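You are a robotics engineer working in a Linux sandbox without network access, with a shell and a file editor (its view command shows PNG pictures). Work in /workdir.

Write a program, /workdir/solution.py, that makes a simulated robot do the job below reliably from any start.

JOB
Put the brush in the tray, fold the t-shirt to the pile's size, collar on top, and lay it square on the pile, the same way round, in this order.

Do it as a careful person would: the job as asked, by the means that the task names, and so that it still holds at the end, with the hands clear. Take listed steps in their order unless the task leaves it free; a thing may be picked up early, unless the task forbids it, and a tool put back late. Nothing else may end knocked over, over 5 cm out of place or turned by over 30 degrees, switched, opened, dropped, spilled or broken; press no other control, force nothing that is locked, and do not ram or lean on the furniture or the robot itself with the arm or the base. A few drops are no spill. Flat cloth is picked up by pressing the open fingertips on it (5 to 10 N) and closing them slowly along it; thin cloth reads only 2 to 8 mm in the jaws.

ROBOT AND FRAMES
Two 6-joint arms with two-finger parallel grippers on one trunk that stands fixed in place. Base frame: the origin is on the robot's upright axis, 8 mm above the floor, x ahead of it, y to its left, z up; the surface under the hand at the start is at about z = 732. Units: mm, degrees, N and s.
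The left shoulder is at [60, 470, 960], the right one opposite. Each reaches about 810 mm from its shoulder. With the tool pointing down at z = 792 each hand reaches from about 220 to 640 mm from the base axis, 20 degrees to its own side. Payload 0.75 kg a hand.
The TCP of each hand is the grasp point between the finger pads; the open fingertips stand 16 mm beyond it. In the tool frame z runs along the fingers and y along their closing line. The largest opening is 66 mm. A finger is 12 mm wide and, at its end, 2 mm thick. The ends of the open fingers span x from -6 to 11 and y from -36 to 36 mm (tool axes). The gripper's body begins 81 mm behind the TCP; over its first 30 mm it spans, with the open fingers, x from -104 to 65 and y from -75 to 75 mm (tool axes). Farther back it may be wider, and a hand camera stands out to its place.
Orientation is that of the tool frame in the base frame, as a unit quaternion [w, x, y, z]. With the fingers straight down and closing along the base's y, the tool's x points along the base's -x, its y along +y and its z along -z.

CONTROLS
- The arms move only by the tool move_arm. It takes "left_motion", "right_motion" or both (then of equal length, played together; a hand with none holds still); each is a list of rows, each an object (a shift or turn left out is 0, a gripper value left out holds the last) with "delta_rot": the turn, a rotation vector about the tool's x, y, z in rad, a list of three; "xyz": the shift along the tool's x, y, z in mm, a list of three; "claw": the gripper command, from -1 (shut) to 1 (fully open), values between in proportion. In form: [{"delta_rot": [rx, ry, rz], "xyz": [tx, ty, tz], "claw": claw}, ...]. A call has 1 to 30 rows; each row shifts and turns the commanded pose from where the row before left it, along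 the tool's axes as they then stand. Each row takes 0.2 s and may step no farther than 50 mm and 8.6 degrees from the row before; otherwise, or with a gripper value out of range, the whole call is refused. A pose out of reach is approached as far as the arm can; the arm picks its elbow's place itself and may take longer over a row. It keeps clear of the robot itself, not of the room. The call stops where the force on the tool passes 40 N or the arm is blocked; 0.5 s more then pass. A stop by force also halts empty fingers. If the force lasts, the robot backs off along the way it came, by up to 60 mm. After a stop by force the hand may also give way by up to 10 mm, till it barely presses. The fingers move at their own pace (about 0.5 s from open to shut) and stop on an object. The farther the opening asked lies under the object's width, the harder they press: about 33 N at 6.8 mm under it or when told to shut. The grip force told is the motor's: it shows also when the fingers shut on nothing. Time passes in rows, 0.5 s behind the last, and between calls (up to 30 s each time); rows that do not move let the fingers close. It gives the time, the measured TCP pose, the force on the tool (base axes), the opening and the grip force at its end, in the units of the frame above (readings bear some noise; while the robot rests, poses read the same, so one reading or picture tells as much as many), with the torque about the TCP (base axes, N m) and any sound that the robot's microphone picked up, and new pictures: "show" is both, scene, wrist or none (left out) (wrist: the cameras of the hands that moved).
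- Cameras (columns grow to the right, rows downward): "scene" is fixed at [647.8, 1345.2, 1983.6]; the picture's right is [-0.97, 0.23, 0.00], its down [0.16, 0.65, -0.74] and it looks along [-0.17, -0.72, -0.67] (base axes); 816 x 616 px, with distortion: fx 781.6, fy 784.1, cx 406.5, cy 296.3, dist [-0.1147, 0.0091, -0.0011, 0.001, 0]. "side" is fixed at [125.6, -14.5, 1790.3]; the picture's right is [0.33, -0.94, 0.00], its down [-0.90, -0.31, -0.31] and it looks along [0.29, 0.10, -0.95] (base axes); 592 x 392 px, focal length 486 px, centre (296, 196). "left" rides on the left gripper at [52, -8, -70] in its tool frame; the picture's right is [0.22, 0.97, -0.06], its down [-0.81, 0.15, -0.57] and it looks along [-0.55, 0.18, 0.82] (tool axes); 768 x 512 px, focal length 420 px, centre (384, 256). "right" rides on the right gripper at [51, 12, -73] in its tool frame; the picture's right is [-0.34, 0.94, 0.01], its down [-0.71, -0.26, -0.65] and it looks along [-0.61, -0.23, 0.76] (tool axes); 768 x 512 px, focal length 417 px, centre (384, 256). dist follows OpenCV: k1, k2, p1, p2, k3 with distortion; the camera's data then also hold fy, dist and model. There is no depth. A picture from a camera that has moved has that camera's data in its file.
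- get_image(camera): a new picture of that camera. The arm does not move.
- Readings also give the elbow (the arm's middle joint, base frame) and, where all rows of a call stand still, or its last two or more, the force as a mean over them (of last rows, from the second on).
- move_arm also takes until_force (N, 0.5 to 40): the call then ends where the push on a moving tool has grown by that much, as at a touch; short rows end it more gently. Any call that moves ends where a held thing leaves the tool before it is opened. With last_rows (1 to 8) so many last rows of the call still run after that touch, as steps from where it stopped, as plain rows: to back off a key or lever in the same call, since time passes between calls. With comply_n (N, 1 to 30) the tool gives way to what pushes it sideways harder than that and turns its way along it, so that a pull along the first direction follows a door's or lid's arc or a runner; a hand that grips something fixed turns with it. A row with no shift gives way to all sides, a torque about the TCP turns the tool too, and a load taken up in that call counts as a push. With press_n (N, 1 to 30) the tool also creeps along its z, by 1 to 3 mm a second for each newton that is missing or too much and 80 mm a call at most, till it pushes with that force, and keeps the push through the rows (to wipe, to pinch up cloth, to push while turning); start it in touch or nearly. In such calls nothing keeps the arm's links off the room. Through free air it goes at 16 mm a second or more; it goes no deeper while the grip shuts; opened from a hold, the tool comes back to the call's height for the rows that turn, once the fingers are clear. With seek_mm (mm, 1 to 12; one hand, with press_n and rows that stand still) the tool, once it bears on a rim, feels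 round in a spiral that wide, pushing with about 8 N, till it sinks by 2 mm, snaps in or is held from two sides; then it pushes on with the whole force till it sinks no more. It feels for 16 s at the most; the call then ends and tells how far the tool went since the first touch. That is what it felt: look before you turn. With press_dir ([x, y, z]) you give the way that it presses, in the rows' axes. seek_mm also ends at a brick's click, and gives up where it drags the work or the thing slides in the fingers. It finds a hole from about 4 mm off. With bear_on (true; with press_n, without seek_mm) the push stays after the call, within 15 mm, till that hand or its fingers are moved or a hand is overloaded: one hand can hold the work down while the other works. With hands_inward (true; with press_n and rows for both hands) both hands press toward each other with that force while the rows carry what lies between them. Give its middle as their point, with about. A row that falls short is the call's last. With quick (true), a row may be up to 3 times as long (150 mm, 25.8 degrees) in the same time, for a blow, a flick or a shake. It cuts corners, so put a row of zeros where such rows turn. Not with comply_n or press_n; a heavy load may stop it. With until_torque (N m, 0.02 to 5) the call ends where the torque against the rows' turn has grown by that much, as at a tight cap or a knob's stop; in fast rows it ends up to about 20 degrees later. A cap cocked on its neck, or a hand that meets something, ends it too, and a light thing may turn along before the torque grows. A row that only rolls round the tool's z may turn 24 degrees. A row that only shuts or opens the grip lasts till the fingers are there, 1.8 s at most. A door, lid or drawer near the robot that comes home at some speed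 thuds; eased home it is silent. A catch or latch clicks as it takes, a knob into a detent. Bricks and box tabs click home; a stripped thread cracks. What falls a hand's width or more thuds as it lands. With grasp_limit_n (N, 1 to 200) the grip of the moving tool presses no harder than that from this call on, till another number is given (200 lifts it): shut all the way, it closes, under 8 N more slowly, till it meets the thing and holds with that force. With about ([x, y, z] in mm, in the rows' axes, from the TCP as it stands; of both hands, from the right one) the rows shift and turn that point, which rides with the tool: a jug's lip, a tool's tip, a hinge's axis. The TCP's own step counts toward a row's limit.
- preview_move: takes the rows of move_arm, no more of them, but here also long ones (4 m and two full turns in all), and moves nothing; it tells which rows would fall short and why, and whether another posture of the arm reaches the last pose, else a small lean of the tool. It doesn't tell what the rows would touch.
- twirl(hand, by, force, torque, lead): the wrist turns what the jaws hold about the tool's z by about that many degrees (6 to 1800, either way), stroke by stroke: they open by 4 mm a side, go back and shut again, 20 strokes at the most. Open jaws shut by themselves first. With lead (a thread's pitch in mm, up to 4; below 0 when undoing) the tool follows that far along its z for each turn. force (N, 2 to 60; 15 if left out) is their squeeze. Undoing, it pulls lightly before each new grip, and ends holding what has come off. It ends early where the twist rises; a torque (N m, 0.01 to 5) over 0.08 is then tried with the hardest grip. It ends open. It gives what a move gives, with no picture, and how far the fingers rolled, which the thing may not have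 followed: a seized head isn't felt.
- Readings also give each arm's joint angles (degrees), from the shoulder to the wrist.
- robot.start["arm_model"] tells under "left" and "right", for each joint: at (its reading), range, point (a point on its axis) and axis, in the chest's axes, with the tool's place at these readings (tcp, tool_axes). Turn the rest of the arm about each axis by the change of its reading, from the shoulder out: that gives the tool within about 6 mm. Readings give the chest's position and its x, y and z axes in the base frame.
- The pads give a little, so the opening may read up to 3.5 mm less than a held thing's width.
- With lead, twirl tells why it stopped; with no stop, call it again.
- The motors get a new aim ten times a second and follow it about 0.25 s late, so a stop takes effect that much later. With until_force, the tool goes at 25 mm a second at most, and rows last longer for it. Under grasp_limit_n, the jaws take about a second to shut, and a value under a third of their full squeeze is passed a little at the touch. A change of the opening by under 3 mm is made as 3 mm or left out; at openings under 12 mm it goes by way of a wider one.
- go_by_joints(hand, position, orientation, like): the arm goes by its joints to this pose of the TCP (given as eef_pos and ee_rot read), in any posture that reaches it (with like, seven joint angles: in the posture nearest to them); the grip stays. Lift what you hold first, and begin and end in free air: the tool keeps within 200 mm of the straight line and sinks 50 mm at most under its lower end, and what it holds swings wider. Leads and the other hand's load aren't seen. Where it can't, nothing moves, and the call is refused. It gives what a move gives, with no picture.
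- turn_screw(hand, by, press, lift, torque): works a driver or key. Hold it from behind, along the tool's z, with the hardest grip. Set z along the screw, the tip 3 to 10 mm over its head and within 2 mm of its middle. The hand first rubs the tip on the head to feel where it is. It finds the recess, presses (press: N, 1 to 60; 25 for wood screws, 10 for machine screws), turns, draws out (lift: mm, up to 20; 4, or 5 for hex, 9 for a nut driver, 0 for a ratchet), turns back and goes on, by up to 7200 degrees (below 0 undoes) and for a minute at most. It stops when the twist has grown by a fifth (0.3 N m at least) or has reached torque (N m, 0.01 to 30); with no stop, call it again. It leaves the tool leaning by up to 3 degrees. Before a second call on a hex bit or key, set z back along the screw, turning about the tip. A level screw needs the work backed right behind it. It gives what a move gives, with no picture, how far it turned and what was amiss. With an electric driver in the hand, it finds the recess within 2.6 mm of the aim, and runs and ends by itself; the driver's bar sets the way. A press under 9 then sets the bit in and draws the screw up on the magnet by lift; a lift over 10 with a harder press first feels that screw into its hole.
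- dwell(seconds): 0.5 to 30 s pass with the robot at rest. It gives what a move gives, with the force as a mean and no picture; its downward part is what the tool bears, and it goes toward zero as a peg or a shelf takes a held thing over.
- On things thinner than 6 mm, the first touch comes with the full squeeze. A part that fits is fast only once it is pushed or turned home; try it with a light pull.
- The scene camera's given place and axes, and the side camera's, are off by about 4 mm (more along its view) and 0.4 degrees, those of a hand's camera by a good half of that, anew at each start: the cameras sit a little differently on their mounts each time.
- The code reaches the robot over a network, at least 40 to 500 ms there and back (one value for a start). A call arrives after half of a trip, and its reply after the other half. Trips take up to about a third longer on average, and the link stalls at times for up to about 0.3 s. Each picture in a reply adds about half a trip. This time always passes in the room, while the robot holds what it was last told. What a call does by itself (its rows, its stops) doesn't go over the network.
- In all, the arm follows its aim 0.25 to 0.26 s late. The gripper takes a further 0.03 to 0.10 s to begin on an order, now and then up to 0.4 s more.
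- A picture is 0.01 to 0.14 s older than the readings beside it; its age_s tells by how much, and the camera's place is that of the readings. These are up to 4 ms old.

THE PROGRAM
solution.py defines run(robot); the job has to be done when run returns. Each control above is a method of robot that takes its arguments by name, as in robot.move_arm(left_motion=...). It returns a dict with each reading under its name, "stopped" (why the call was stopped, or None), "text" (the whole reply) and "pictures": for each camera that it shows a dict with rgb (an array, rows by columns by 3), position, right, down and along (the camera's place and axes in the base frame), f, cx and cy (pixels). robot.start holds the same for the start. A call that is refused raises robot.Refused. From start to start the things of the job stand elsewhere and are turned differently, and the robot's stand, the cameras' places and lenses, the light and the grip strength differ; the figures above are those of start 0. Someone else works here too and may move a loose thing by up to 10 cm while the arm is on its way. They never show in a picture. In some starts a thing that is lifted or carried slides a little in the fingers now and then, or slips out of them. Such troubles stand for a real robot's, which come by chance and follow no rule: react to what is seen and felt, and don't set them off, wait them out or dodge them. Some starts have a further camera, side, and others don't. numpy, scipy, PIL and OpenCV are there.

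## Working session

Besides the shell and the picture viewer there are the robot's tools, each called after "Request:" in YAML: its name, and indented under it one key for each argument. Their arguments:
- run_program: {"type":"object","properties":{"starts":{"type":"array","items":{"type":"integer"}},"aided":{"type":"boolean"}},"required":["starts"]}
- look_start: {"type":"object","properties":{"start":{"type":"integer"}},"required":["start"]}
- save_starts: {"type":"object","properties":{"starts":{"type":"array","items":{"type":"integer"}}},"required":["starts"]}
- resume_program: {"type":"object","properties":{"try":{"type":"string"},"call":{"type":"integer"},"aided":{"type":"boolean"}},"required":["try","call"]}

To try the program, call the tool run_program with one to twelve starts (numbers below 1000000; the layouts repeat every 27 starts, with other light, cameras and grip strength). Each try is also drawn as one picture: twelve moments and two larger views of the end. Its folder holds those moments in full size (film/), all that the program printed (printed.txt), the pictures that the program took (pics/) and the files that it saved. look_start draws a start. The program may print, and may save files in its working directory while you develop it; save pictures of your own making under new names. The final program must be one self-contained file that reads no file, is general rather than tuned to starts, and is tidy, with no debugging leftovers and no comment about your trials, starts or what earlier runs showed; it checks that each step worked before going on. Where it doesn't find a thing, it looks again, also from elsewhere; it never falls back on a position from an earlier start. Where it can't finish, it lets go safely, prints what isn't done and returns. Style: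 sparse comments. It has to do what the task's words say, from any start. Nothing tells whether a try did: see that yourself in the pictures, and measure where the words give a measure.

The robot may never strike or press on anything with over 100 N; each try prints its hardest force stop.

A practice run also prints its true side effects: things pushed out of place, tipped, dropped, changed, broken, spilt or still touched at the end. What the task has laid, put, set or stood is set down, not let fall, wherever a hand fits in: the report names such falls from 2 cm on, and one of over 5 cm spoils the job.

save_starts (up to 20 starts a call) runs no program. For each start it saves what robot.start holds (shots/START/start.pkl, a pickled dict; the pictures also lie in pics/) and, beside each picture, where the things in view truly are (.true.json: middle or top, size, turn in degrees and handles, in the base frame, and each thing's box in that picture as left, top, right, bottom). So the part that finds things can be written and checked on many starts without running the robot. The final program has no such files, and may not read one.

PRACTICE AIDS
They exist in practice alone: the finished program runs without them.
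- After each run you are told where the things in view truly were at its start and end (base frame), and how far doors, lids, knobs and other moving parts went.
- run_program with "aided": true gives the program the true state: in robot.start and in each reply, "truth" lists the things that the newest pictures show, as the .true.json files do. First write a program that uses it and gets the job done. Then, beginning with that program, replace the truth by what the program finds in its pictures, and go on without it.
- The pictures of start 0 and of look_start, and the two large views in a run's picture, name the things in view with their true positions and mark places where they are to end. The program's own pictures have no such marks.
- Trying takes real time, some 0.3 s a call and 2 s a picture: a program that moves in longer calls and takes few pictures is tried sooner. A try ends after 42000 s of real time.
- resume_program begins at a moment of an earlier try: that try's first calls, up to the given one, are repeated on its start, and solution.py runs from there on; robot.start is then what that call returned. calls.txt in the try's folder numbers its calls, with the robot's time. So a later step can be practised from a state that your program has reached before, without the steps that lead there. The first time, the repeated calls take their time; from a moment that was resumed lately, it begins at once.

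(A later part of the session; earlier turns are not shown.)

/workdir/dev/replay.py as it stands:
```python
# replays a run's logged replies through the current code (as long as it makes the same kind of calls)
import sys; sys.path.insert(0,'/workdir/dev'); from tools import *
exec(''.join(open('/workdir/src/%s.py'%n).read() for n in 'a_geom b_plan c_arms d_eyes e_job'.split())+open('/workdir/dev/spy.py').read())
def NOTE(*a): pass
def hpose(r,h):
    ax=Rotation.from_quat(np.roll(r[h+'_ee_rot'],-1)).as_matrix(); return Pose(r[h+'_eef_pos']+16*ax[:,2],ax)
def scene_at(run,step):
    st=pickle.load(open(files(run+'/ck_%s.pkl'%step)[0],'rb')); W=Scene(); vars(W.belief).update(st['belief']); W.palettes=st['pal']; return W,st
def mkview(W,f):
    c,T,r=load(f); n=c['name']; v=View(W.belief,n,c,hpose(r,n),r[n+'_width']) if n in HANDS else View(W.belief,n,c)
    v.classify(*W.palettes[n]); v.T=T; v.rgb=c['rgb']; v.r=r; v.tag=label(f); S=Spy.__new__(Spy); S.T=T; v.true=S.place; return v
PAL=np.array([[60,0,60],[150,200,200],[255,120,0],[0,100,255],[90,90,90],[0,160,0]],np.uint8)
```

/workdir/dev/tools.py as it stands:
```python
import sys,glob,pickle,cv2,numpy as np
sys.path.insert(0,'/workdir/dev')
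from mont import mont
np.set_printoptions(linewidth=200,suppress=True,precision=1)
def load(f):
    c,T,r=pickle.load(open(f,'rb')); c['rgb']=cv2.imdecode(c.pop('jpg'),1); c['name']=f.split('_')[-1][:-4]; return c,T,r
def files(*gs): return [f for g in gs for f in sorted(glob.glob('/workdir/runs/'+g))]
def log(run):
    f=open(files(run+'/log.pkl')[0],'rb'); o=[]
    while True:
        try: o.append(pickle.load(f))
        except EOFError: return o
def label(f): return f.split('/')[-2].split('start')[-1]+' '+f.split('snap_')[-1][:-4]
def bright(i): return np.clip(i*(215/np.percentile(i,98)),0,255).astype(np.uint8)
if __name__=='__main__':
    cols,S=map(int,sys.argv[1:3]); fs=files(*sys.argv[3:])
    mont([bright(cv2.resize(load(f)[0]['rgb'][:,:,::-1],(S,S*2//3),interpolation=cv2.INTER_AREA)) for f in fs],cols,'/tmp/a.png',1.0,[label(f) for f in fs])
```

```bash
cd /workdir && cat src/c_arms.py dev/main.py dev/ed.py
```

```text
# ---------------------------------------------------------------- moving the arms

def glide(a, b, share):
    swing = Rotation.from_matrix(a.axes.T @ b.axes).as_rotvec()
    return Pose(a.tip + share * (b.tip - a.tip), a.axes @ Rotation.from_rotvec(share * swing).as_matrix())


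def moved(pose, shift):
    return Pose(pose.tip + shift, pose.axes)


def raised(pose, by):
    return moved(pose, by * UP)


def withdrawn(pose, by):
    return moved(pose, -by * pose.axes[:, 2])


def gaping(pose, by):
    """The pose that keeps a leaning hand's lower fingertip in place when the hand opens by so much."""
    return moved(pose, by / 2 * pose.axes[:, 1] * np.sign(pose.axes[2, 1]))


def within_reach(hand, pose):
    """Leans the tool a little about its tip, if the arm's length or the robot's deck would stop it otherwise."""
    for _ in range(15):
        d = pose.tip - WRIST_TO_TIP * pose.axes[:, 2] - SHOULDER[hand]
        if reach_left(d) < 2:
            swing = Rotation.from_rotvec(np.cross(d, UP) / norm(d[:2]), degrees=True).as_matrix()
        elif off_deck(pose.tip + HAND_CORNERS @ pose.axes.T) < 6:
            swing = turn("y", 2)
        else:
            break
        pose = Pose(pose.tip, swing @ pose.axes)
    return pose


def within_twist(hand, path):
    """Rolls the tool back wherever the path would run the last joint to its end."""
    tips, axes = map(np.array, zip(*path))
    twists = np.degrees(np.unwrap(np.radians(last_joint(hand, linkage(hand, tips, axes), axes))))
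    excess = SIDE[hand] * (twists - twists.clip(-171, 171))
    return path[:1] + [Pose(p.tip, p.axes @ turn("z", e)) for p, e in zip(path[1:], excess[1:])]


def paced(routes, step, swing):
    """Resamples routes of equal length, so that no hand shifts by over step mm or turns by over swing rad at a time."""
    lengths = np.max([[max(norm(b.tip - a.tip) / step, Rotation.from_matrix(a.axes.T @ b.axes).magnitude() / swing)
                       for a, b in zip(r, r[1:])] for r in routes.values()], 0) + 1e-6
    marks = np.append(0, np.cumsum(lengths))
    spots = np.linspace(0, marks[-1], int(np.ceil(marks[-1])) + 1)[1:]
    spots = np.interp(spots, marks, np.arange(len(marks))) - 1e-9
    return {h: r[:1] + [glide(r[int(s)], r[int(s) + 1], s % 1) for s in spots] for h, r in routes.items()}


def lean_and_yaw(axes):
    pivot = np.cross(axes[:, 2], UP)
    lean = pivot / max(norm(pivot), 1e-9) * np.arccos(np.clip(-axes[2, 2], -1, 1))
    return lean, bearing(-Rotation.from_rotvec(-lean).apply(axes[:, 0]))


def flight(hand, a, b, floor, obstacles):
    """Waypoints from a to b that stay above floor and turn the wrist the way its limits allow."""
    (lean_a, yaw_a), (lean_b, yaw_b) = lean_and_yaw(a.axes), lean_and_yaw(b.axes)
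    start, end = (point(p.tip, max(p.tip[2], floor)) for p in (a, b))
    s = np.linspace(0, 1, 25)[:, None]
    arch, short = 4 * s * (1 - s), wrap(yaw_b - yaw_a)
    options = []
    for sweep, upright, bow in itertools.product((short, short - 360 * np.sign(short)), (0, 1), (0, 70, -70)):
        tips = start + s * (end - start) + arch * (bow, 0, 0)
        leans = Rotation.from_rotvec((lean_a + s * (lean_b - lean_a)) * (1 - upright * arch))
        axes = leans.as_matrix() @ turn("z", yaw_a + s * sweep) @ down()
        cost = strain(hand, tips, axes, obstacles).mean() + abs(sweep) / 100 + 0.2 * upright + abs(bow) / 300
        options.append((cost, [Pose(*p) for p in zip(tips, axes)]))
    return min(options, key=lambda o: o[0])[1] + [b]


class Arms:
    """Moves the hands to true poses, allowing for the joint offsets that the cameras have shown."""

    def __init__(self, robot, belief):
        self.robot, self.belief, self.state = robot, belief, robot.start
        self.command = {h: self.reading(h) for h in HANDS}

    def reading(self, hand):
        axes = Rotation.from_quat(np.roll(self.state[hand + "_ee_rot"], -1)).as_matrix()
        return Pose(np.array(self.state[hand + "_eef_pos"]) + TCP_TO_TIP * axes[:, 2], axes)

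    def as_true(self, hand, read):
        swing, shift = misread(linkage(hand, *read), self.belief[hand + " arm"])
        return Pose(swing @ read.tip + shift, swing @ read.axes)

    def as_read(self, hand, true):
        swing, shift = misread(linkage(hand, *true), -self.belief[hand + " arm"])
        return within_reach(hand, Pose(swing @ true.tip + shift, swing @ true.axes))

    def pose(self, hand):
        return self.as_true(hand, self.reading(hand))

    def aim(self, hand):
        return self.as_true(hand, self.command[hand])

    def width(self, hand):
        return self.state[hand + "_width"]

    def push(self, hand):
        return self.state[hand + "_ft_force"][2]

    def play(self, paths, widths=None, **options):
        """One row for each pose, as read, of the paths. Tells whether all of them ran."""
        count = len(next(iter(paths.values())))
        for first in range(0, count, 30):
            motions = {h + "_motion": [] for h in paths}
            for h, i in itertools.product(paths, range(first, min(first + 30, count))):
                a, b = self.command[h], paths[h][i]
                shift = b.tip - a.tip - TCP_TO_TIP * (b.axes - a.axes)[:, 2]
                row = {"xyz": (shift @ a.axes).round(4).tolist(),
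                       "delta_rot": Rotation.from_matrix(a.axes.T @ b.axes).as_rotvec().round(7).tolist()}
                if widths:
                    row["claw"] = float(min(2 * widths[min(i, len(widths) - 1)] / OPEN - 1, 1))
                motions[h + "_motion"].append(row)
                self.command[h] = b
            self.state = self.robot.move_arm(**motions, **options)
            if self.state["stopped"] or "out of reach" in self.state["text"]:
                for h in paths:
                    self.restart(h)
                return False
        return True

    def restart(self, hand):
        """After a press or a broken-off move the commanded pose is not known; this sets it to where the hand is."""
        self.command[hand] = self.reading(hand)
        position, orientation, like = (list(self.state[hand + key]) for key in ("_eef_pos", "_ee_rot", "_joint angles"))
        with contextlib.suppress(self.robot.Refused):
            self.state = self.robot.go_by_joints(hand=hand, position=position, orientation=orientation, like=like)

    def follow(self, routes, step=45, width=None):
        """Takes the hands through their waypoints together, by at most step mm a row."""
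        routes = {h: [self.command[h]] + [self.as_read(h, p) for p in waypoints] for h, waypoints in routes.items()}
        routes = {h: within_twist(h, path) for h, path in paced(routes, 15, 0.06).items()}
        rows = {h: path[1:] for h, path in paced(routes, step, 0.14).items()}
        return self.play(rows, None if width is None else [width])

    def move(self, goals, **options):
        return self.follow({h: [goal] for h, goal in goals.items()}, **options)

    def carry(self, routes, step):
        """Follows the routes; if they are broken off, goes on from the nearest waypoint."""
        while all(routes.values()) and not self.follow(routes, step):
            passed = np.argmin(sum(norm([p.tip for p in r] - self.pose(h).tip) for h, r in routes.items()))
            routes = {h: r[passed + 1:] for h, r in routes.items()}

    def trace(self, hand, parts, step):
        """Follows a path part by part, aiming off by as much as the hand has strayed; upward only if it scrapes."""
        offset, relief = np.zeros(3), 0
        for part in parts:
            if not self.follow({hand: [moved(p, offset + relief * UP) for p in part]}, step):
                return
            NOTE(self, "pushed", {hand: part[-1]}, (), offset.round())
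            offset = (offset + 0.8 * (part[-1].tip - self.pose(hand).tip)).clip(-14, (14, 14, 1))
            relief += np.clip((self.push(hand) - 12) / 3, 0, 4)

    def rub(self, hand, path, force):
        """Bears down with a steady force along a path, and lifts off."""
        waypoints = [self.command[hand]] + [self.as_read(hand, p) for p in path]
        rows = within_twist(hand, paced({hand: waypoints}, 12, 0.12)[hand])
        if self.play({hand: rows[:1] * 6 + rows}, press_n=force, press_dir=(-rows[0].axes[2]).tolist()):
            self.settle({hand: path[-1]}, 6, along=(1, 1, 0))
        NOTE(self, "drawn", {hand: path[-1]})
        self.move({hand: raised(self.aim(hand), 70)}, step=25)
        self.restart(hand)

    def grip(self, hand, width):
        self.play({hand: [self.command[hand]]}, [width])

    def settle(self, goals, within=3, along=(1, 1, 1)):
        """Makes up for most of what the soft joints leave the hands short of their goals."""
        short = {h: (goal.tip - self.pose(h).tip) * along for h, goal in goals.items()}
        aims = {h: Pose(self.aim(h).tip + 0.7 * d.clip(-25, 25), goals[h].axes)
                for h, d in short.items() if norm(d) > within}
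        if aims:
            self.move(aims, step=20)

    def fly(self, goals, floor, obstacles, width=None):
        for step in (45, 20):
            routes = {h: flight(h, self.aim(h), goal, floor, obstacles) for h, goal in goals.items()}
            if self.follow(routes, step, width):
                return True
        return all(norm(self.pose(h).tip - goal.tip) < 25 for h, goal in goals.items())

    def touch_down(self, goals, force, most=30):
        """Lowers the hands slowly to where they should touch, and on until each bears down with about this force."""
        sunk = dict.fromkeys(goals, 0.5 * force)
        moving = goals
        while moving and self.move({h: raised(goals[h], -sunk[h]) for h in moving}, step=8):
            moving = [h for h in goals if self.push(h) < force - 2 and sunk[h] < most]
            sunk.update({h: sunk[h] + np.clip(0.7 * (force - self.push(h)), 4, 7) for h in moving})


def errs(job):
    W = job.scene; T = SPY.T; o = []
    if 'tray' in T: o.append('zt%+.0f' % (W.table - T['tray']['foot_top_z'][0]))
    for sh, n in ((FOLDED if FOLDED.name in W.belief.slots else SHIRT, 'shirt'), (job.pile, 'pile'), (BRUSH, 'brush'), (TRAY, 'tray')):
        if n in T and sh.name in W.belief.slots and (n == 'pile' or n == 'shirt' and SPY.tag == 'folded' or job.spot is None):
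            e = W.place(sh) - SPY.place(n) - [0, 0, 90 * (n == 'tray')]; e[2] = wrap(e[2], 180 if n in ('brush', 'tray') else 360)
            o.append('%s%s%s' % (n[0], e.round().astype(int), W.size(sh).round().astype(int) if n in ('shirt', 'pile') else ''))
    return ' '.join(o)


def stackinfo():
    T = SPY.T; p = SPY.place('pile'); o = 'pile %s' % p.round()
    if 'pile0' in T: q = SPY.place('pile0'); o += ' low %s %d' % (to_local(p, q[:2]).round(), wrap(q[2] - p[2]))
    s = T['shirt']; f = p if norm(p[:2] - s['centre'][:2]) < 100 else SPY.place('shirt')
    if SPY.tag == 'tracked' and f is not p: return o
    return o + ' | shirt %s corners %s neck %s top %d' % (SPY.place('shirt').round(), to_local(f, np.array(s['corners'])[:, :2]).round().astype(int).tolist(), to_local(f, s['neck'][:2]).round(), s['top_z'] - T['tray']['foot_top_z'][0])


def NOTE(job, tag, goals=None, cams=(), *more):
    SPY.tag = tag
    for c in cams: SPY.get_image(camera=c)
    A = getattr(job, 'arms', job); o = ['%s e%s F%s w%.1f g%.0f' % (h[0], (A.pose(h).tip - g.tip).round().astype(int), np.round(A.state[h + '_ft_force']).astype(int), A.width(h), A.state[h + '_finger_force']) for h, g in (goals or {}).items()]
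    if tag in ('folded', 'tracked', 'stacked') and 'pile' in SPY.T: o += [errs(job), stackinfo()]
    print('%-7s #%d t=%.0f/%d' % (tag, SPY.calls, A.state['t'], time.time() - SPY.t0), *[' '.join(str(x).split()).replace('[ ', '[').replace(', ', ',').replace('. ', ' ').replace('.]', ']') for x in (*o, *more)], flush=True)


import re
def print(*a, flush=0):
    with open('notes.txt', 'a') as f: f.write(re.sub(r'(\.\d)\d+', r'\1', ' '.join(map(str, a)).replace('np.float64', '')) + '\n')


STEPS = ["survey", "stow_brush", "fold_shirt", "measure_folded", "fetch_pile", "stack_shirt", "check_stack", "return_pile", "leave_off"]


def run(robot):
    S = Spy(robot); job = Job(S); steps = STEPS
    cfg = eval(open('/workdir/dev/cfg.py').read())
    if robot.start['t'] > 1:
        st = pickle.load(open('/workdir/runs/%s_start%s/ck_%s.pkl' % (cfg['resume'][0], re.search(r'start(\d+)', os.getcwd())[1], cfg['resume'][1]), 'rb')); steps = STEPS[STEPS.index(cfg['resume'][1]) + 1:]
        vars(job.scene.belief).update(st['belief']); job.scene.palettes = st['pal']; job.arms.command = {h: Pose(*p) for h, p in st['cmd'].items()}
        vars(job).update(st['job']); S.calls = st['calls']; S.T = st['T']; S.start = dict(robot.start, pictures={'side': 0})
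    if cfg.get('noside') == 1 or cfg.get('noside') == 'odd' and int(os.getcwd()[-1]) % 2: S.start = dict(S.start, pictures={k: v for k, v in S.start['pictures'].items() if k != 'side'})
    if cfg.get('exp'):
        exec(open('/workdir/dev/exp.py').read(), globals())
        if EXP(job): return
    for step in steps:
        if step in cfg.get('skip', ()): continue
        S.tag = step
        try: getattr(job, step)()
        except Trouble as e:
            print('TROUBLE', step, e)
            if step not in ('check_stack', 'return_pile'): return
        job.arms.state = S.dwell(seconds=.5)
        pickle.dump(dict(belief=vars(job.scene.belief), pal=job.scene.palettes, cmd={h: tuple(p) for h, p in job.arms.command.items()}, calls=S.calls, T=S.T,
                         job={k: v for k, v in vars(job).items() if k not in ('robot', 'scene', 'arms', 'pile') and not callable(v)}), open('ck_%s.pkl' % step, 'wb'))
        print('== %s #%d t=%.0f/%d' % (step, S.calls, job.arms.state['t'], time.time() - S.t0), errs(job) if step in STEPS[:2] else '', flush=True)
        if step == cfg.get('stop'): return
def edit(name, *pairs):
    p='/workdir/'+name; s=open(p).read()
    for a,b in pairs:
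        if isinstance(a,tuple):
            i=s.index(a[0]); j=s.index(a[1],i); s=s[:i]+b+s[j:]
        else:
            assert s.count(a)==1,(s.count(a),a); s=s.replace(a,b)
    open(p,'w').write(s)
```

```bash
cd /workdir && sed -n 286,323p src/e_job.py; echo ------; grep -n -B6 -A6 '#24[3-6]' runs/059_start224/notes.txt | cut -c1-260 | head -60; echo -----; grep -n -B4 -A4 '#13[2-5]' runs/059_start226/notes.txt | cut -c1-260 | head -40; cat dev/pushes.py; cat dev/showlog.py
```

```text
        rim = np.linspace(footprint, np.roll(footprint, 1, 0), 6).reshape(-1, 2)

        def rated(xs, ys, angles, height, rows, least_inset):
            places = [np.array(p, float) for p in itertools.product(xs, ys, angles)]
            gaps = [room(to_world(p, rim)).min() for p in places]
            return [(route(stations_over(p, height, rows), EDGE_GRIPS, hazards)[0] + (30 / gap) ** 2, p)
                    for p, gap in zip(places, gaps) if gap > 20 and inset(p[:2]) > least_inset]

        docks = rated(range(340, 501, 20), range(-238, -139, 24), (-12, -5), self.scene.top(PILE), LAY[1::2], 90)
        spots = rated(range(450, 601, 30), range(70, 211, 28), range(-30, 31, 15), z, TAKE[1:] + LAY[3:4], 140)
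        pairs, home = {}, self.scene.place(PILE)
        for (spot_cost, spot), (dock_cost, dock) in itertools.product(spots, docks):
            if gap_between(to_world(spot, footprint), to_world(dock, footprint)) > 35:
                cost = spot_cost + 2 * dock_cost - dock[2] / 15 + max(0, dock[0] + 40 - home[0]) / 20
                pairs.setdefault(tuple(spot), []).append((cost, spot, dock))
        best = sorted((min(p, key=lambda o: o[0]) for p in pairs.values()), key=lambda o: o[0])[:30]
        if not best:
            raise Trouble("there is no room to fold the t-shirt")
        cost, self.spot, self.dock = min(((cost + self.first_route(spot, grips)[0], spot, dock)
                                          for cost, spot, dock in best), key=lambda o: o[0])
        return cost

    def holds_cloth(self, least=2):
        return all(least < self.arms.width(h) < 25 for h in HANDS)

    def lifts_cloth(self, goals, least):
        return self.holds_cloth(least) and self.arms.move(goals, step=30) and self.holds_cloth(least)

    def learn_height(self, thickness):
        """Both hands bear on the table through this much cloth."""
        def resting(hand):
            pose, half = self.arms.reading(hand), self.arms.width(hand) / 2
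            corners = pose.tip + np.array([[x, y, 0] for x in (-6, 11) for y in (-half, half)]) @ pose.axes.T

            def misfit(errors, table):
                swing, shift = misread(linkage(hand, *pose), errors)
                return ((corners @ swing[2]).min() + shift[2] - table - thickness) / 1.5
            return (hand + " arm", "table"), misfit
------
52-pushed  #231 t=340/1652 r e[-9 10 -3] F[2 13 3] w7.6 g0 [4 -7 1]
53-pushed  #232 t=342/1694 r e[4 1 -2] F[2 11 5] w7.6 g0 [11 -14 1]
54-pushed  #233 t=344/1734 r e[1 3 -2] F[-2 10 5] w8.0 g0 [8 -14 1]
55-tracked #238 t=348/1759 zt+0 p[-2 1 0][295 239] pile [473 -394 -73] low [10 -6] -3 | shirt [468 -396 -72] corners [[-137,96],[-133,-112],[138,-117],[135,109]] neck [141 5] top 75
56-stroke  #238 t=348/1759 [-146 -81 0] 104 to [530 -474 -39] lean 26
57-pushed  #242 t=355/1764 r e[-7 15 -2] F[0 11 7] w8.0 g0 [0 0 0]
58:pushed  #243 t=357/1785 r e[1 4 -2] F[-1 12 7] w7.6 g0 [5 -12 1]
59:pushed  #244 t=359/1825 r e[1 -1 -1] F[-1 6 0] w7.6 g0 [4 -14 1]
60-   ! 245 pushed ['stopped in row 5 (right hand): the force on the tool passed its limit at 40 N (the readings are from after the stop); the commanded pose is now the measured one']
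61-tracked #251 t=365/1869 zt+0 p[-1 0 0][294 239] pile [510 -476 -43] low [3 -12] -2 | shirt [506 -480 -42] corners [[-139,95],[-133,-113],[139,-117],[133,111]] neck [141 6] top 75
62-stroke  #251 t=365/1869 [-96 117 -90] 124 to [468 -590 7] lean 29
63-pushed  #255 t=374/1875 r e[1 7 -3] F[11 9 5] w7.2 g0 [0 0 0]
64-pushed  #256 t=376/1895 r e[-1 -8 -3] F[6 4 5] w7.2 g0 [-1 -6 1]
65-pushed  #257 t=377/1933 r e[-1 1 -3] F[5 4 3] w7.2 g0 [-0 1 1]
-----
16-drawn   #121 t=157/825 r e[5 5 -5] F[9 6 13] w64.8 g0
17-tracked #127 t=161/831 zt-1 p[-2 0 1][291 223] pile [349 -477 -1] low [12 -13] -3
18-stroke  #127 t=161/831 [-95 62 60] 52 to [379 -437 -18] lean 1
19-   ! 133 stroke ['stopped in row 11 (right hand): the force on the tool passed its limit at 41 N (the readings are from after the stop); the commanded pose is now the measured one']
20:drawn   #134 t=169/842 r e[-51 -58 -4] F[0 -1 8] w63.3 g0
21-tracked #140 t=173/848 zt-0 p[-1 0 2][291 222] pile [356 -472 -2] low [11 -14] -2
22-stroke  #140 t=173/848 [0 62 60] 68 to [392 -416 -7] lean 1
23-drawn   #147 t=181/860 r e[2 -5 -5] F[-7 -9 13] w65.1 g0
24-tracked #153 t=185/867 zt-0 p[-3 0 2][291 222] pile [393 -422 -8] low [12 -12] -2
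# low poses of the right hand during the push-back: read tip height over the true table, forces, lean
exec(open('/workdir/dev/replay.py').read())
import re; thr=float(sys.argv[1])
for d in files(*sys.argv[2:]):
    run=d.split('/')[-1]; W,st=scene_at(run,'check_stack'); ar=Arms.__new__(Arms); ar.belief=W.belief; zt=st['T']['tray']['foot_top_z'][0]
    t0=float(re.search(r'== check_stack #\d+ t=(\d+)',open(d+'/notes.txt').read())[1]); cur=[]
    for name,kw,r in log(run):
        if r['t']<t0 or name!='move_arm': continue
        p=ar.as_true('right',hpose(r,'right'))
        if p.tip[2]<zt+22: cur.append((p,r))
        elif cur:
            if max(norm(np.array(r['right_ft_force'])) for p,r in cur)>thr or any(r['stopped'] for p,r in cur):
                p0=cur[0][0]; rad=p0.tip[:2]-SHOULDER['right'][:2]
                print(run[9:],'zt%+.0f'%(W.table-zt),'r%d'%norm(rad),'lean r/t',(p0.axes[:,2]@turn('z',bearing(rad)))[:2].round(2).tolist(),'move',wrap(bearing(cur[-1][0].tip-p0.tip)-bearing(rad)).round(),' '.join('z%.0f F%s%s'%(p.tip[2]-W.table,(np.array(r['right_ft_force'])@turn('z',bearing(rad))).round().astype(int).tolist(),'STOP' if r['stopped'] else '') for p,r in cur).replace(', ',','))
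            cur=[]
import sys
from tools import *
from scipy.spatial.transform import Rotation
run=sys.argv[1]; L=log(run); first=int(sys.argv[2]); a,b=map(int,sys.argv[3:5]); hs=sys.argv[5:] or ['left','right']
for i,(n,kw,r) in enumerate(L):
    t=r['t']
    if a<=t<=b:
        o=[]
        for h in hs:
            ax=Rotation.from_quat(np.roll(r[h+'_ee_rot'],-1)).as_matrix(); tip=r[h+'_eef_pos']+16*ax[:,2]
            o.append('%s n%d %s z%s J%s F%s w%.0f'%(h[0],len(kw.get(h+'_motion',[])),tip.round().astype(int),(ax[:,2]*100).round().astype(int),np.delete(np.round(r[h+'_joint angles']).astype(int),2),np.round(r[h+'_ft_force']).astype(int),r[h+'_width']))
        print('%.1f %s'%(t,n[:4]),*o)
```

```bash
cd /workdir && python3 dev/pushes.py 22 '059_start224' | cut -c1-500; cd dev; python3 showlog.py 059_start224 0 353 364 right; echo; python3 showlog.py 059_start226 0 163 171 right
```

```text
224 zt-0 r355 lean r/t [-0.17, -0.41] move -122.0 z5 F[-2,0,3] z4 F[-7,-1,2] z4 F[7,8,7] z4 F[6,10,7] z5 F[3,5,0] z5 F[-2,-3,-1]STOP
353.8 move r n1 [ 341 -243  736] z[ 14 -42 -89] J[ 52  36 107 -27  56 143] F[-5 -6  2] w8
354.9 move r n2 [ 341 -243  736] z[ 16 -40 -90] J[ 52  35 109 -28  53 143] F[ 0 11  7] w8
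357.0 move r n7 [ 347 -313  736] z[ 23 -37 -90] J[ 45  28 124 -39  41 140] F[-1 12  7] w8
358.9 move r n6 [ 350 -382  736] z[ 30 -31 -90] J[ 35  23 137 -60  29 139] F[-1  6  0] w8
360.5 move r n6 [ 357 -407  736] z[ 33 -28 -90] J[ 29  22 140 -72  25 139] F[ 0 -4 -1] w8
361.4 go_b r n0 [ 357 -406  736] z[ 33 -28 -90] J[ 29  22 141 -73  25 140] F[0 2 6] w8
363.3 move r n6 [ 333 -397  840] z[ 31 -29 -90] J[ 34  -2 141 -39  42 106] F[ 0 -1 -5] w8

164.0 move r n8 [ 253 -415  804] z[   0   -4 -100] J[  18   -6  150   -4   36 -134] F[1 1 3] w66
165.5 move r n2 [ 253 -413  785] z[  -1   -3 -100] J[  18   -1  151   -3   31 -134] F[0 2 6] w66
168.1 move r n15 [ 260 -405  781] z[   0   -4 -100] J[  20    1  149   -4   30 -128] F[5 5 3] w66
168.9 go_b r n0 [ 260 -405  781] z[   0   -4 -100] J[  20    1  149   -4   30 -128] F[ 0 -1  8] w63
170.1 move r n3 [ 255 -409  846] z[  -2   -5 -100] J[  20  -13  146   -3   49 -128] F[-1  1 -4] w63
170.9 go_b r n0 [ 254 -410  845] z[  -2   -6 -100] J[  20  -13  146   -4   49 -128] F[-1  1  2] w63
```

```bash
cd /workdir && cat dev/ends.py; python3 dev/ends.py 058 059 2>&1 | cut -c1-220; cut -c1-250 runs/058_start218/notes.txt | head -40; cat src/b_plan.py | sed -n 60,130p
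```

```text
# final state of the shirt against the top body of the pile, and pictures from above
exec(open('/workdir/dev/replay.py').read())
for d in files(*sys.argv[1:]):
    run=d.split('/')[-1]; o=[]
    for f in files(run+'/snap_*_stacked_scene.pkl')[-1:]+files(run+'/snap_*.pkl')[-1:]:
        c,T,r=load(f); S=Spy.__new__(Spy); S.T=T; s=T['shirt']; p=S.place('pile'); zt=T['pile']['foot_top_z'][1]
        g=lambda q:to_local(p,q[:2]).round().astype(int).tolist()
        cs=sorted(map(g,s['corners']),key=lambda q:(q[1]>0,q[0]>0))
        o.append('ac %4d %4d %3d %3d'%tuple(q[1] for q in cs)+' al %d %d %d %d'%tuple(q[0] for q in cs)+' nk %d,%3d'%tuple(g(s['neck']))+' hem %d'%max(g(q)[0] for q in s['own_corners'])+' top %d'%(s['top_z']-zt))
    q=S.place('pile0'); print(run[:3],run[9:],' | '.join(o),'low',g(q),round(wrap(q[2]-p[2])))
== survey #19 t=25/35 zt+3 s[-2  0  0][306 653] p[-2  1  1][287 222] b[-5  1  0] t[-1  0  0]
grasp   #26 t=38/46 r e[2 2 3] F[-2 -1 3] w41.2 g29
brush   #36 t=52/104 right 25 5.7 zt+3 s[-2 0 0][306 653] p[-2 1 1][287 222] b[0 0 1] t[-1 0 0]
grasp   #43 t=67/122 l e[2 1 0] F[-9 9 2] w39.0 g34
brush   #57 t=84/163 left 0 0.0 zt+3 s[-2 0 0][306 653] p[-2 1 1][287 222] b[-1 0 -1] t[-1 0 0]
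== stow_brush #58 t=88/165 zt+3 s[-2  0  0][306 653] p[-2  1  1][287 222] b[-1  0 -1] t[-1  0  0]
drawn   #71 t=105/355 r e[0 6 -8] F[6 9 10] w66.0 g0
plan    #78 t=110/423 {'left': 112,'right': -112} [570 98 -15] [420 -238 -5] 34.6
pinch   #92 t=140/734 l e[12 -6 -4] F[8 -7 11] w8.0 g12 r e[4 1 -1] F[4 9 10] w7.5 g10
lay     #97 t=147/973 l e[2 1 -5] F[-1 2 -6] w7.2 g9 r e[-2 3 5] F[-6 -14 -10] w7.0 g8
laid    #103 t=156/1223 l e[2 0 2] F[2 -1 3] w7.2 g9 r e[-1 -4 -6] F[-1 -2 2] w7.0 g9
== fold_shirt #106 t=163/1275 
folded  #111 t=167/1281 zt+0 s[4 1 -3][304 238] p[-2 0 1][288 222] pile [454 -426 2] low [13 -11] -2 | shirt [575 98 -102] corners [[-143,-100],[132,-117],[145,117],[-133,100]] neck [146 2] top 55
== measure_folded #112 t=171/1282 
stroke  #113 t=175/1292 [-95 -62 120] 147 to [436 -280 -50] lean 1
drawn   #120 t=196/1313 r e[0 -4 -6] F[-6 -11 14] w65.0 g0
tracked #126 t=201/1321 zt-0 p[0 2 1][289 223] pile [439 -280 -49] low [10 -10] -2
stroke  #126 t=201/1321 [-95 62 60] 52 to [491 -275 -66] lean 1
drawn   #133 t=213/1336 r e[-6 11 -8] F[-11 -1 13] w66.0 g0
tracked #139 t=218/1345 zt-1 p[0 3 1][289 223] pile [488 -283 -67] low [12 -12] -2
stroke  #139 t=218/1345 [95 -62 240] 85 to [409 -249 -96] lean 1
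drawn   #146 t=232/1358 r e[6 0 -5] F[11 -3 17] w65.0 g0
tracked #152 t=237/1365 zt-1 p[2 3 1][289 223] pile [399 -247 -96] low [14 -14] -2
tracked #156 t=247/1372 zt-0 p[2 4 1][289 223] pile [399 -247 -96] low [14 -14] -2
== fetch_pile #157 t=250/1373 
plan2   #157 t=250/1373 29.9
in2     #165 t=263/1417 l e[-3 -1 0] F[-9 4 3] w56.0 g0 r e[-32 17 -4] F[-15 -10 11] w56.0 g0
shut2   #166 t=264/1467 l e[4 0 1] F[8 -4 0] w7.5 g20 r e[5 -5 -2] F[4 4 4] w6.8 g18
lay     #171 t=272/1752 l e[-6 -3 -5] F[-2 15 -10] w7.0 g18 r e[-1 1 -7] F[2 3 6] w6.2 g16
laid    #178 t=284/2140 l e[2 0 1] F[0 -3 2] w7.0 g18 r e[0 0 1] F[2 0 3] w6.2 g16
stacked #183 t=293/2231 zt-0 p[2 4 1][290 223] pile [399 -247 -96] low [14 -14] -2 | shirt [400 -236 -97] corners [[-147,-114],[126,-124],[124,119],[-146,120]] neck [137 -7] top 77
== stack_shirt #184 t=295/2232 
tracked #189 t=299/2238 zt-0 p[0 4 -1][294 252] pile [399 -247 -96] low [14 -14] -2 | shirt [400 -236 -97] corners [[-147,-114],[126,-124],[124,119],[-146,120]] neck [137 -7] top 77
== check_stack #190 t=302/2239 
stroke  #190 t=302/2243 [-146 -81 0] 125 to [434 -364 -54] lean 23
pushed  #194 t=313/2250 r e[-5 6 -5] F[9 16 2] w8.8 g0 [0 0 0]
pushed  #195 t=315/2272 r e[0 -1 -5] F[9 13 2] w8.8 g0 [4 -4 1]
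pushed  #196 t=317/2305 r e[0 -1 -5] F[5 12 1] w8.8 g1 [4 -4 1]
pushed  #197 t=318/2335 r e[-4 4 -4] F[3 11 -1] w8.8 g0 [4 -3 1]
pushed  #198 t=320/2366 r e[0 -4 -4] F[3 8 -4] w8.5 g0 [7 -7 1]
    best = min(options, key=lambda o: o["left"][0] + o["right"][0])
    poses = {h: [Pose(tip, frame @ LEANS[h][pick]) for tip, frame, pick in zip(tips[h], frames, best[h][1])]
             for h in HANDS}
    return best["left"][0] + best["right"][0], poses


# Rows of: distance ahead of the folded shirt's middle, height, roll, leeway.
# LAY lowers the hanging shirt in a Z, so that both sides end up under its front. TAKE slides under its near edge.
HALF_WIDTH, PINCH_LINE = 114, 127
LAY = [(-143, 425, 40, 30), (-23, 365, 40, 30), (40, 298, 40, 30), (97, 228, 40, 30), (83, 174, 40, 30),
       (0, 127, 40, 25), (-57, 74, 40, 20), (-91, 22, 40, 12)]
TAKE = [(-HALF_WIDTH - 5, 70, 40, 20), (-HALF_WIDTH - 5, 22, 40, 8), (25 - HALF_WIDTH, 8, 40, 6, 30), (-82, 70, 40, 30)]
EDGE_GRIPS = {"left": 120, "right": -110}


def crosswise(place):
    """A garment's place, headed across it from the edge that the hands hold; its collar is then on the right."""
    return point(place, wrap(place[2] + 90))


def stations_over(place, z, rows):
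    return [Station(shifted(place, ahead), z + height, *leans) for ahead, height, *leans in rows]


def laying(place, z, tilt):
    """The tilt makes the shirt hang straight, and fades as it comes down."""
    return [s._replace(tilt=tilt * np.clip((s.z - z - 40) / 250, 0, 1)) for s in stations_over(place, z, LAY)]


def first_fold(line, spot, z):
    """Stations that pinch the flat shirt on a fold line, lift and turn it, and lay it down at spot."""
    lay = laying(spot, z, 3)
    lift = [Station(line + share * (lay[0].place - line), z + 60 + (lay[0].z - z - 60) * share ** 1.3,
                    min(35, 70 * share), 35) for share in (0, 0.2, 0.4, 0.6, 0.8)]
    return [Station(line, z + 45, 0, 10), Station(line, z - 8, 0, 0)] + lift + lay


def second_fold(spot, goal, z, top):
    """Stations that take the folded shirt by its near edge, lift it clear and lay it on the pile."""
    lay, high = laying(goal, top, -15), shifted(spot, -100)
    lift = [Station(shifted(spot, -55), z + 250, 45, 35), Station(high, z + 415, 40, 40),
            Station((high + lay[0].place) / 2, lay[0].z + 25, 40, 40)]
    return stations_over(spot, z, TAKE) + lift + lay


# ---------------------------------------------------------------- sliding the pile

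# A contact is a spot and the direction of the force, in the pile's axes, and the radius of gyration that goes with
# it. Stances are tool axes for a force along x, each with its dislike. Dragging presses on the pile's top;
# pushing meets its side just above the table, which leaves a shirt on it undisturbed.
Way = namedtuple("Way", "contacts axes dislike run_up")
TOP = [(x, y, angle, 136) for x in (-95, 0, 95) for y in (-62, 0, 62)
       for angle in range(0, 360, 30) if heading(angle) @ (x, y) > -10]
SIDES = ([(x, -117 * side, 90 * side, 120) for x in range(-96, 97, 24) for side in (1, -1)]
         + [(x, y, angle, 120) for x, angle in ((-146, 0), (152, 180)) for y in range(-81, 82, 27)])
UPRIGHT = [(down(yaw, pitch), abs(pitch) / 15) for yaw in range(0, 360, 45) for pitch in (-15, 0, 15)]
LEANING = [(down(90 - 90 * flip, flip * lean, roll), ((lean - 34) / 11) ** 2 + (roll / 20) ** 2)
           for flip in (1, -1) for lean in (10, 18, 26, 34) for roll in range(-28, 29, 14)]
DRAGGING = Way(np.array(TOP), *map(np.array, zip(*UPRIGHT)), 0)
PUSHING = Way(np.array(SIDES), *map(np.array, zip(*LEANING)), 30)
RIM = mirrored([(141, 0), (141, 62), (122, 112), (0, 112), (-141, 110), (-141, 0)])
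LENGTHS = np.array([-20, 16, 26, 38, 52, 68, 86, 106, 128, 152, 180])
MESH = np.array([15.0, 15.0, 6.0])


def slid(places, contacts, length):
    """The pile's places after strokes of this length: it moves along the force and turns with its lever."""
    x, y, angle, gyration = contacts.T
    swing = np.degrees(length * dot(heading(angle), np.stack([-y, x], -1)) / gyration ** 2)
    chord = (length * np.sinc(swing / 360))[..., None] * heading(angle + swing / 2)
    return np.concatenate([to_world(places, chord), (places[..., 2] + swing)[..., None]], -1)
```

```bash
cd /workdir && sed -n '/^class Scene/,$p' src/d_eyes.py; sed -n '/^class Belief/,/^class /p' src/a_geom.py src/d_eyes.py | head -70
```

```text
class Scene:
    """What is known of the table, the things on it, and the errors of the arms and cameras."""

    def __init__(self):
        self.belief, self.palettes = Belief(), {}
        self.belief.assume("table", [TABLE_HEIGHT], [10])
        for name in ("scene", "side"):
            self.belief.assume(name, np.zeros(6), [0.3, 0.3, 0.3, 3, 3, 6])
        for h in HANDS:
            self.belief.assume(h, np.zeros(6), [0.2, 0.2, 0.2, 1.5, 1.5, 3])
            self.belief.assume(h + " arm", np.zeros(9), [3, 2, 2, 5, 2, 4, 4, 4, 3])
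            tips = [SHOULDER[h] + point(r * heading(-SIDE[h] * a), -200) for r in (380, 560) for a in (10, 50)]
            self.belief.learn([[self.nearly_true(h, Pose(tip, down())) for tip in tips]])

    @staticmethod
    def nearly_true(hand, pose):
        def misfit(errors):
            swing, shift = misread(linkage(hand, *pose), errors)
            return (swing @ pose.tip + shift - pose.tip) / 6
        return (hand + " arm",), misfit

    @property
    def table(self):
        return self.belief["table"][0]

    def place(self, shape):
        return self.belief[shape.name][:3]

    def outline(self, shape):
        return to_world(self.place(shape), shape.outline * self.belief[shape.name][3:5])

    def size(self, shape):
        return np.ptp(shape.outline, axis=0) * self.belief[shape.name][3:5]

    def top(self, shape):
        return self.table + shape.heights[1] + self.belief[shape.name][5] + 3

    def learn_colours(self, views):
        """Each camera's colours of the table and the cloth: the commonest warm one and the commonest blue one."""
        for name in {v.name for v in views}:
            colours = np.vstack([v.bright_colours(self.table) for v in views if v.name == name])
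            warm = colours[colours[:, 0] < 0.03]
            table = commonest(warm) if len(warm) > 100 else np.array([-0.25, 0.03, 4.9])
            blue = colours[colours[:, 0] > table[0] + 0.42]
            self.palettes[name] = table, commonest(blue) if len(blue) > 100 else table + (0.6, -0.05, 0)
        for view in views:
            view.classify(*self.palettes[view.name])

    def search(self, shape, views, near=None, within=150, angles=range(-90, 90, 10), besides=(), holding=()):
        """The best score (1 is perfect) and place for a shape in the views seen from above."""
        labels = np.array([v.from_above(v.labels, self.table + 0.8 * shape.heights[1]) for v in views])
        own = np.isin(labels, [s.label for s in (shape, *holding)])
        # Grey says little against a thing, since it may be an arm in front of it.
        yes, no = own.sum(0), (np.where(labels == GREY, 0.1, 1) * (np.isin(labels, shape.ground) & ~own)).sum(0)
        evidence = np.float32((yes - no) / np.maximum(yes + no, 0.15))
        for other in besides:
            evidence[covered(self.outline(other))] = 0
        allowed = True if near is None else norm(FLOOR_PLAN - near[:2]) < within
        radius = int(norm(shape.outline).max() / CELL) + 6
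        window = CELL * np.mgrid[-radius:radius + 1, -radius:radius + 1].reshape(2, -1).T
        depth = nearest_on(shape.outline, window)[0].reshape(2 * radius + 1, -1)
        found = []
        for angle in angles:
            rotation = cv2.getRotationMatrix2D((radius, radius), angle, 1)
            turned = cv2.warpAffine(depth, rotation, depth.shape, borderValue=-99)
            inside, around = (cv2.filter2D(evidence, -1, part / part.sum(), borderType=cv2.BORDER_CONSTANT)
                              for part in (turned > 5, abs(turned + 16) < 10))
            scores = np.minimum(inside, (inside - around) / 2) * allowed
            found.append((scores.max(), *FLOOR_PLAN.reshape(-1, 2)[scores.argmax()], angle))
        return max(found)[0], np.array(max(found)[1:])

    def edge_term(self, shape, view, rays, levels, gate):
        """Matches a view's edges to a thing's outline, about one for every 8 mm, and gives their misfit."""
        values, camera = self.belief[shape.name], view.believed()
        passing = on_shape(shape, values, self.table, camera, rays[:, :, None], levels)
        _, keep = np.unique(np.round(passing[0, :, -1] / 10) @ (1, 1000), return_index=True)
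        keep = keep[norm(passing[0, keep, -1]) < norm(shape.outline).max() + 2 * gate + 40]
        rays, (spots, inner) = rays[0, keep], passing[:, keep].reshape(2, -1, 2)
        depth, spot, normal = nearest_on(shape.outline, spots)
        level = depth.reshape(-1, len(levels)).argmax(1)
        pick = len(levels) * np.arange(len(level)) + level
        inward = (inner - spots)[pick]
        steepness = -(rays @ camera[1][2]) / norm(rays)
        good = (abs(depth[pick]) < 2 * gate) & (steepness > 0.3) & (dot(inward, normal[pick]) > 0.7 * norm(inward))
        rays, level, pick = rays[good], levels[level[good]], pick[good]
        grain = (camera[0][2] - self.table) / steepness[good] ** 2 / view.focal[0]
        sigma = np.hypot(3 + 40 * shape.give[3], 2 * grain) * np.hypot(1, 2 * depth[pick] / gate) * max(1, gate / 12)

        def misfit(values, table, *errors):
            seen = on_shape(shape, values, table, view.camera(*errors), rays, level)
            return dot(seen - spot[pick], normal[pick]) / sigma
        return (shape.name, "table", *view.groups), misfit, depth[pick]

    def refine(self, shape, views, gates=(14, 8, 5, 4)):
        """Fits all unknowns to the shape's edges in these views; gives about how many of them agree."""
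        edges = [(view, view.edges(shape), np.linspace(0, 1, 4)) for view in views]
        edges += [(view, view.steps(), np.ones(1)) for view in views if shape is PILE]
        self.belief.learn([self.edge_term(shape, *edge, gate)[:2] for edge in edges] for gate in gates)
        return sum(np.exp(-(self.edge_term(shape, *edge, 4)[2] / 2.5) ** 2).sum() for edge in edges)

    def suppose(self, shape, place):
        if shape.name not in self.belief.slots:
            self.belief.assume(shape.name, [0, 0, 0, 1, 1, 0, 0, 0, 0, 0], [0, 0, 0, *shape.give])
        self.belief.assume(shape.name, place, [20, 20, 10])
        foot = self.belief.slots[shape.name][7:]
        self.belief.cov[foot, foot] += np.square(shape.give[4:]) / 4

    def find(self, shape, views, gates=(14, 8, 5, 4), turns=(0,), least=0.58, **where):
        """Searches for a shape and fits it; of several turns, keeps the one that its edges bear out."""
        score, place = self.search(shape, views, **where)
        self.score = score
        if score < least:
            # Sheen can mislead one camera, so a single view that shows the thing plainly is enough.
            score, place = max((self.search(shape, [v], **where) for v in views[-4:]), key=lambda found: found[0])
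            if score < 0.76:
                return False
        self.suppose(shape, place)
        belief, fits = self.belief, []
        mean, cov = belief.mean, belief.cov
        for angle in turns:
            belief.mean, belief.cov = mean.copy(), cov.copy()
            self.suppose(shape, place + (0, 0, angle))
            fits.append((self.refine(shape, views, gates), belief.mean, belief.cov))
        self.fits = [round(f[0]) for f in fits]
        _, belief.mean, belief.cov = max(fits, key=lambda fit: fit[0])
        return True

    def chart(self, views):
        """The cells that most views show as free table, and those behind them, right of the tray, that are not."""
        ballots = {}
        for view in views:
            labels = view.from_above(view.labels, self.table)
            plain = view.from_above(view.colours[..., 2], self.table) < self.palettes[view.name][0][2] + 0.22
            ballot = opened((labels == TABLE) & plain, 5), np.isin(labels, (TABLE, GREY, OTHER))
            ballots.setdefault(tuple(view.position.round()), []).append(ballot)
        free, seen = np.sum([np.any(ballot, 0) for ballot in ballots.values()], 0)
        clear = free > 0.42 * seen
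        for shape in (SHIRT, PILE, BRUSH, TRAY):
            clear |= grown(covered(self.outline(shape)), 9)
        parts = cv2.connectedComponents(clear.astype(np.uint8))[1]
        clear = ~opened(parts != np.bincount(parts[clear]).argmax(), 5)
        return clear, ~clear & (np.cumsum(clear, 0) > 8) & (FLOOR_PLAN[..., 1] < self.place(TRAY)[1] + 40)
class Belief:
    """A Gaussian estimate of named groups of unknowns."""

    def __init__(self):
        self.mean, self.cov, self.slots = np.zeros(0), np.zeros((0, 0)), {}

    def __getitem__(self, name):
        return self.mean[self.slots[name]]

    def assume(self, name, mean, doubt):
        """Starts the leading unknowns of a group afresh."""
        if name not in self.slots:
            self.slots[name] = len(self.mean) + np.arange(len(mean))
            self.mean, self.cov = np.pad(self.mean, (0, len(mean))), np.pad(self.cov, (0, len(mean)))
        slots = self.slots[name][:len(mean)]
        self.cov[slots], self.cov[:, slots] = 0, 0
        self.mean[slots], self.cov[slots, slots] = mean, np.square(doubt)

    def learn(self, rounds):
        """Gauss-Newton steps; each round lists terms (groups, function of them giving misfits in sigmas)."""
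        prior, cov = self.mean, self.cov
        for terms in rounds:
            weight, pull = np.zeros_like(cov), np.zeros_like(prior)
            for names, misfit in terms:
                slots = np.concatenate([self.slots[n] for n in names])
                cuts = np.cumsum([len(self.slots[n]) for n in names])[:-1]
                free = cov[slots, slots] > 0
                errors = misfit(*np.split(self.mean[slots], cuts))
                slopes = np.array([misfit(*np.split(self.mean[slots] + nudge, cuts)) - errors
                                   for nudge in 1e-4 * np.eye(len(slots))[free]]) / 1e-4
                weight[np.ix_(slots[free], slots[free])] += slopes @ slopes.T
                pull[slots[free]] -= slopes @ errors
            self.cov = np.linalg.solve(np.eye(len(cov)) + cov @ weight, cov)
            self.mean = prior + self.cov @ (pull + weight @ (self.mean - prior))


class View:
```

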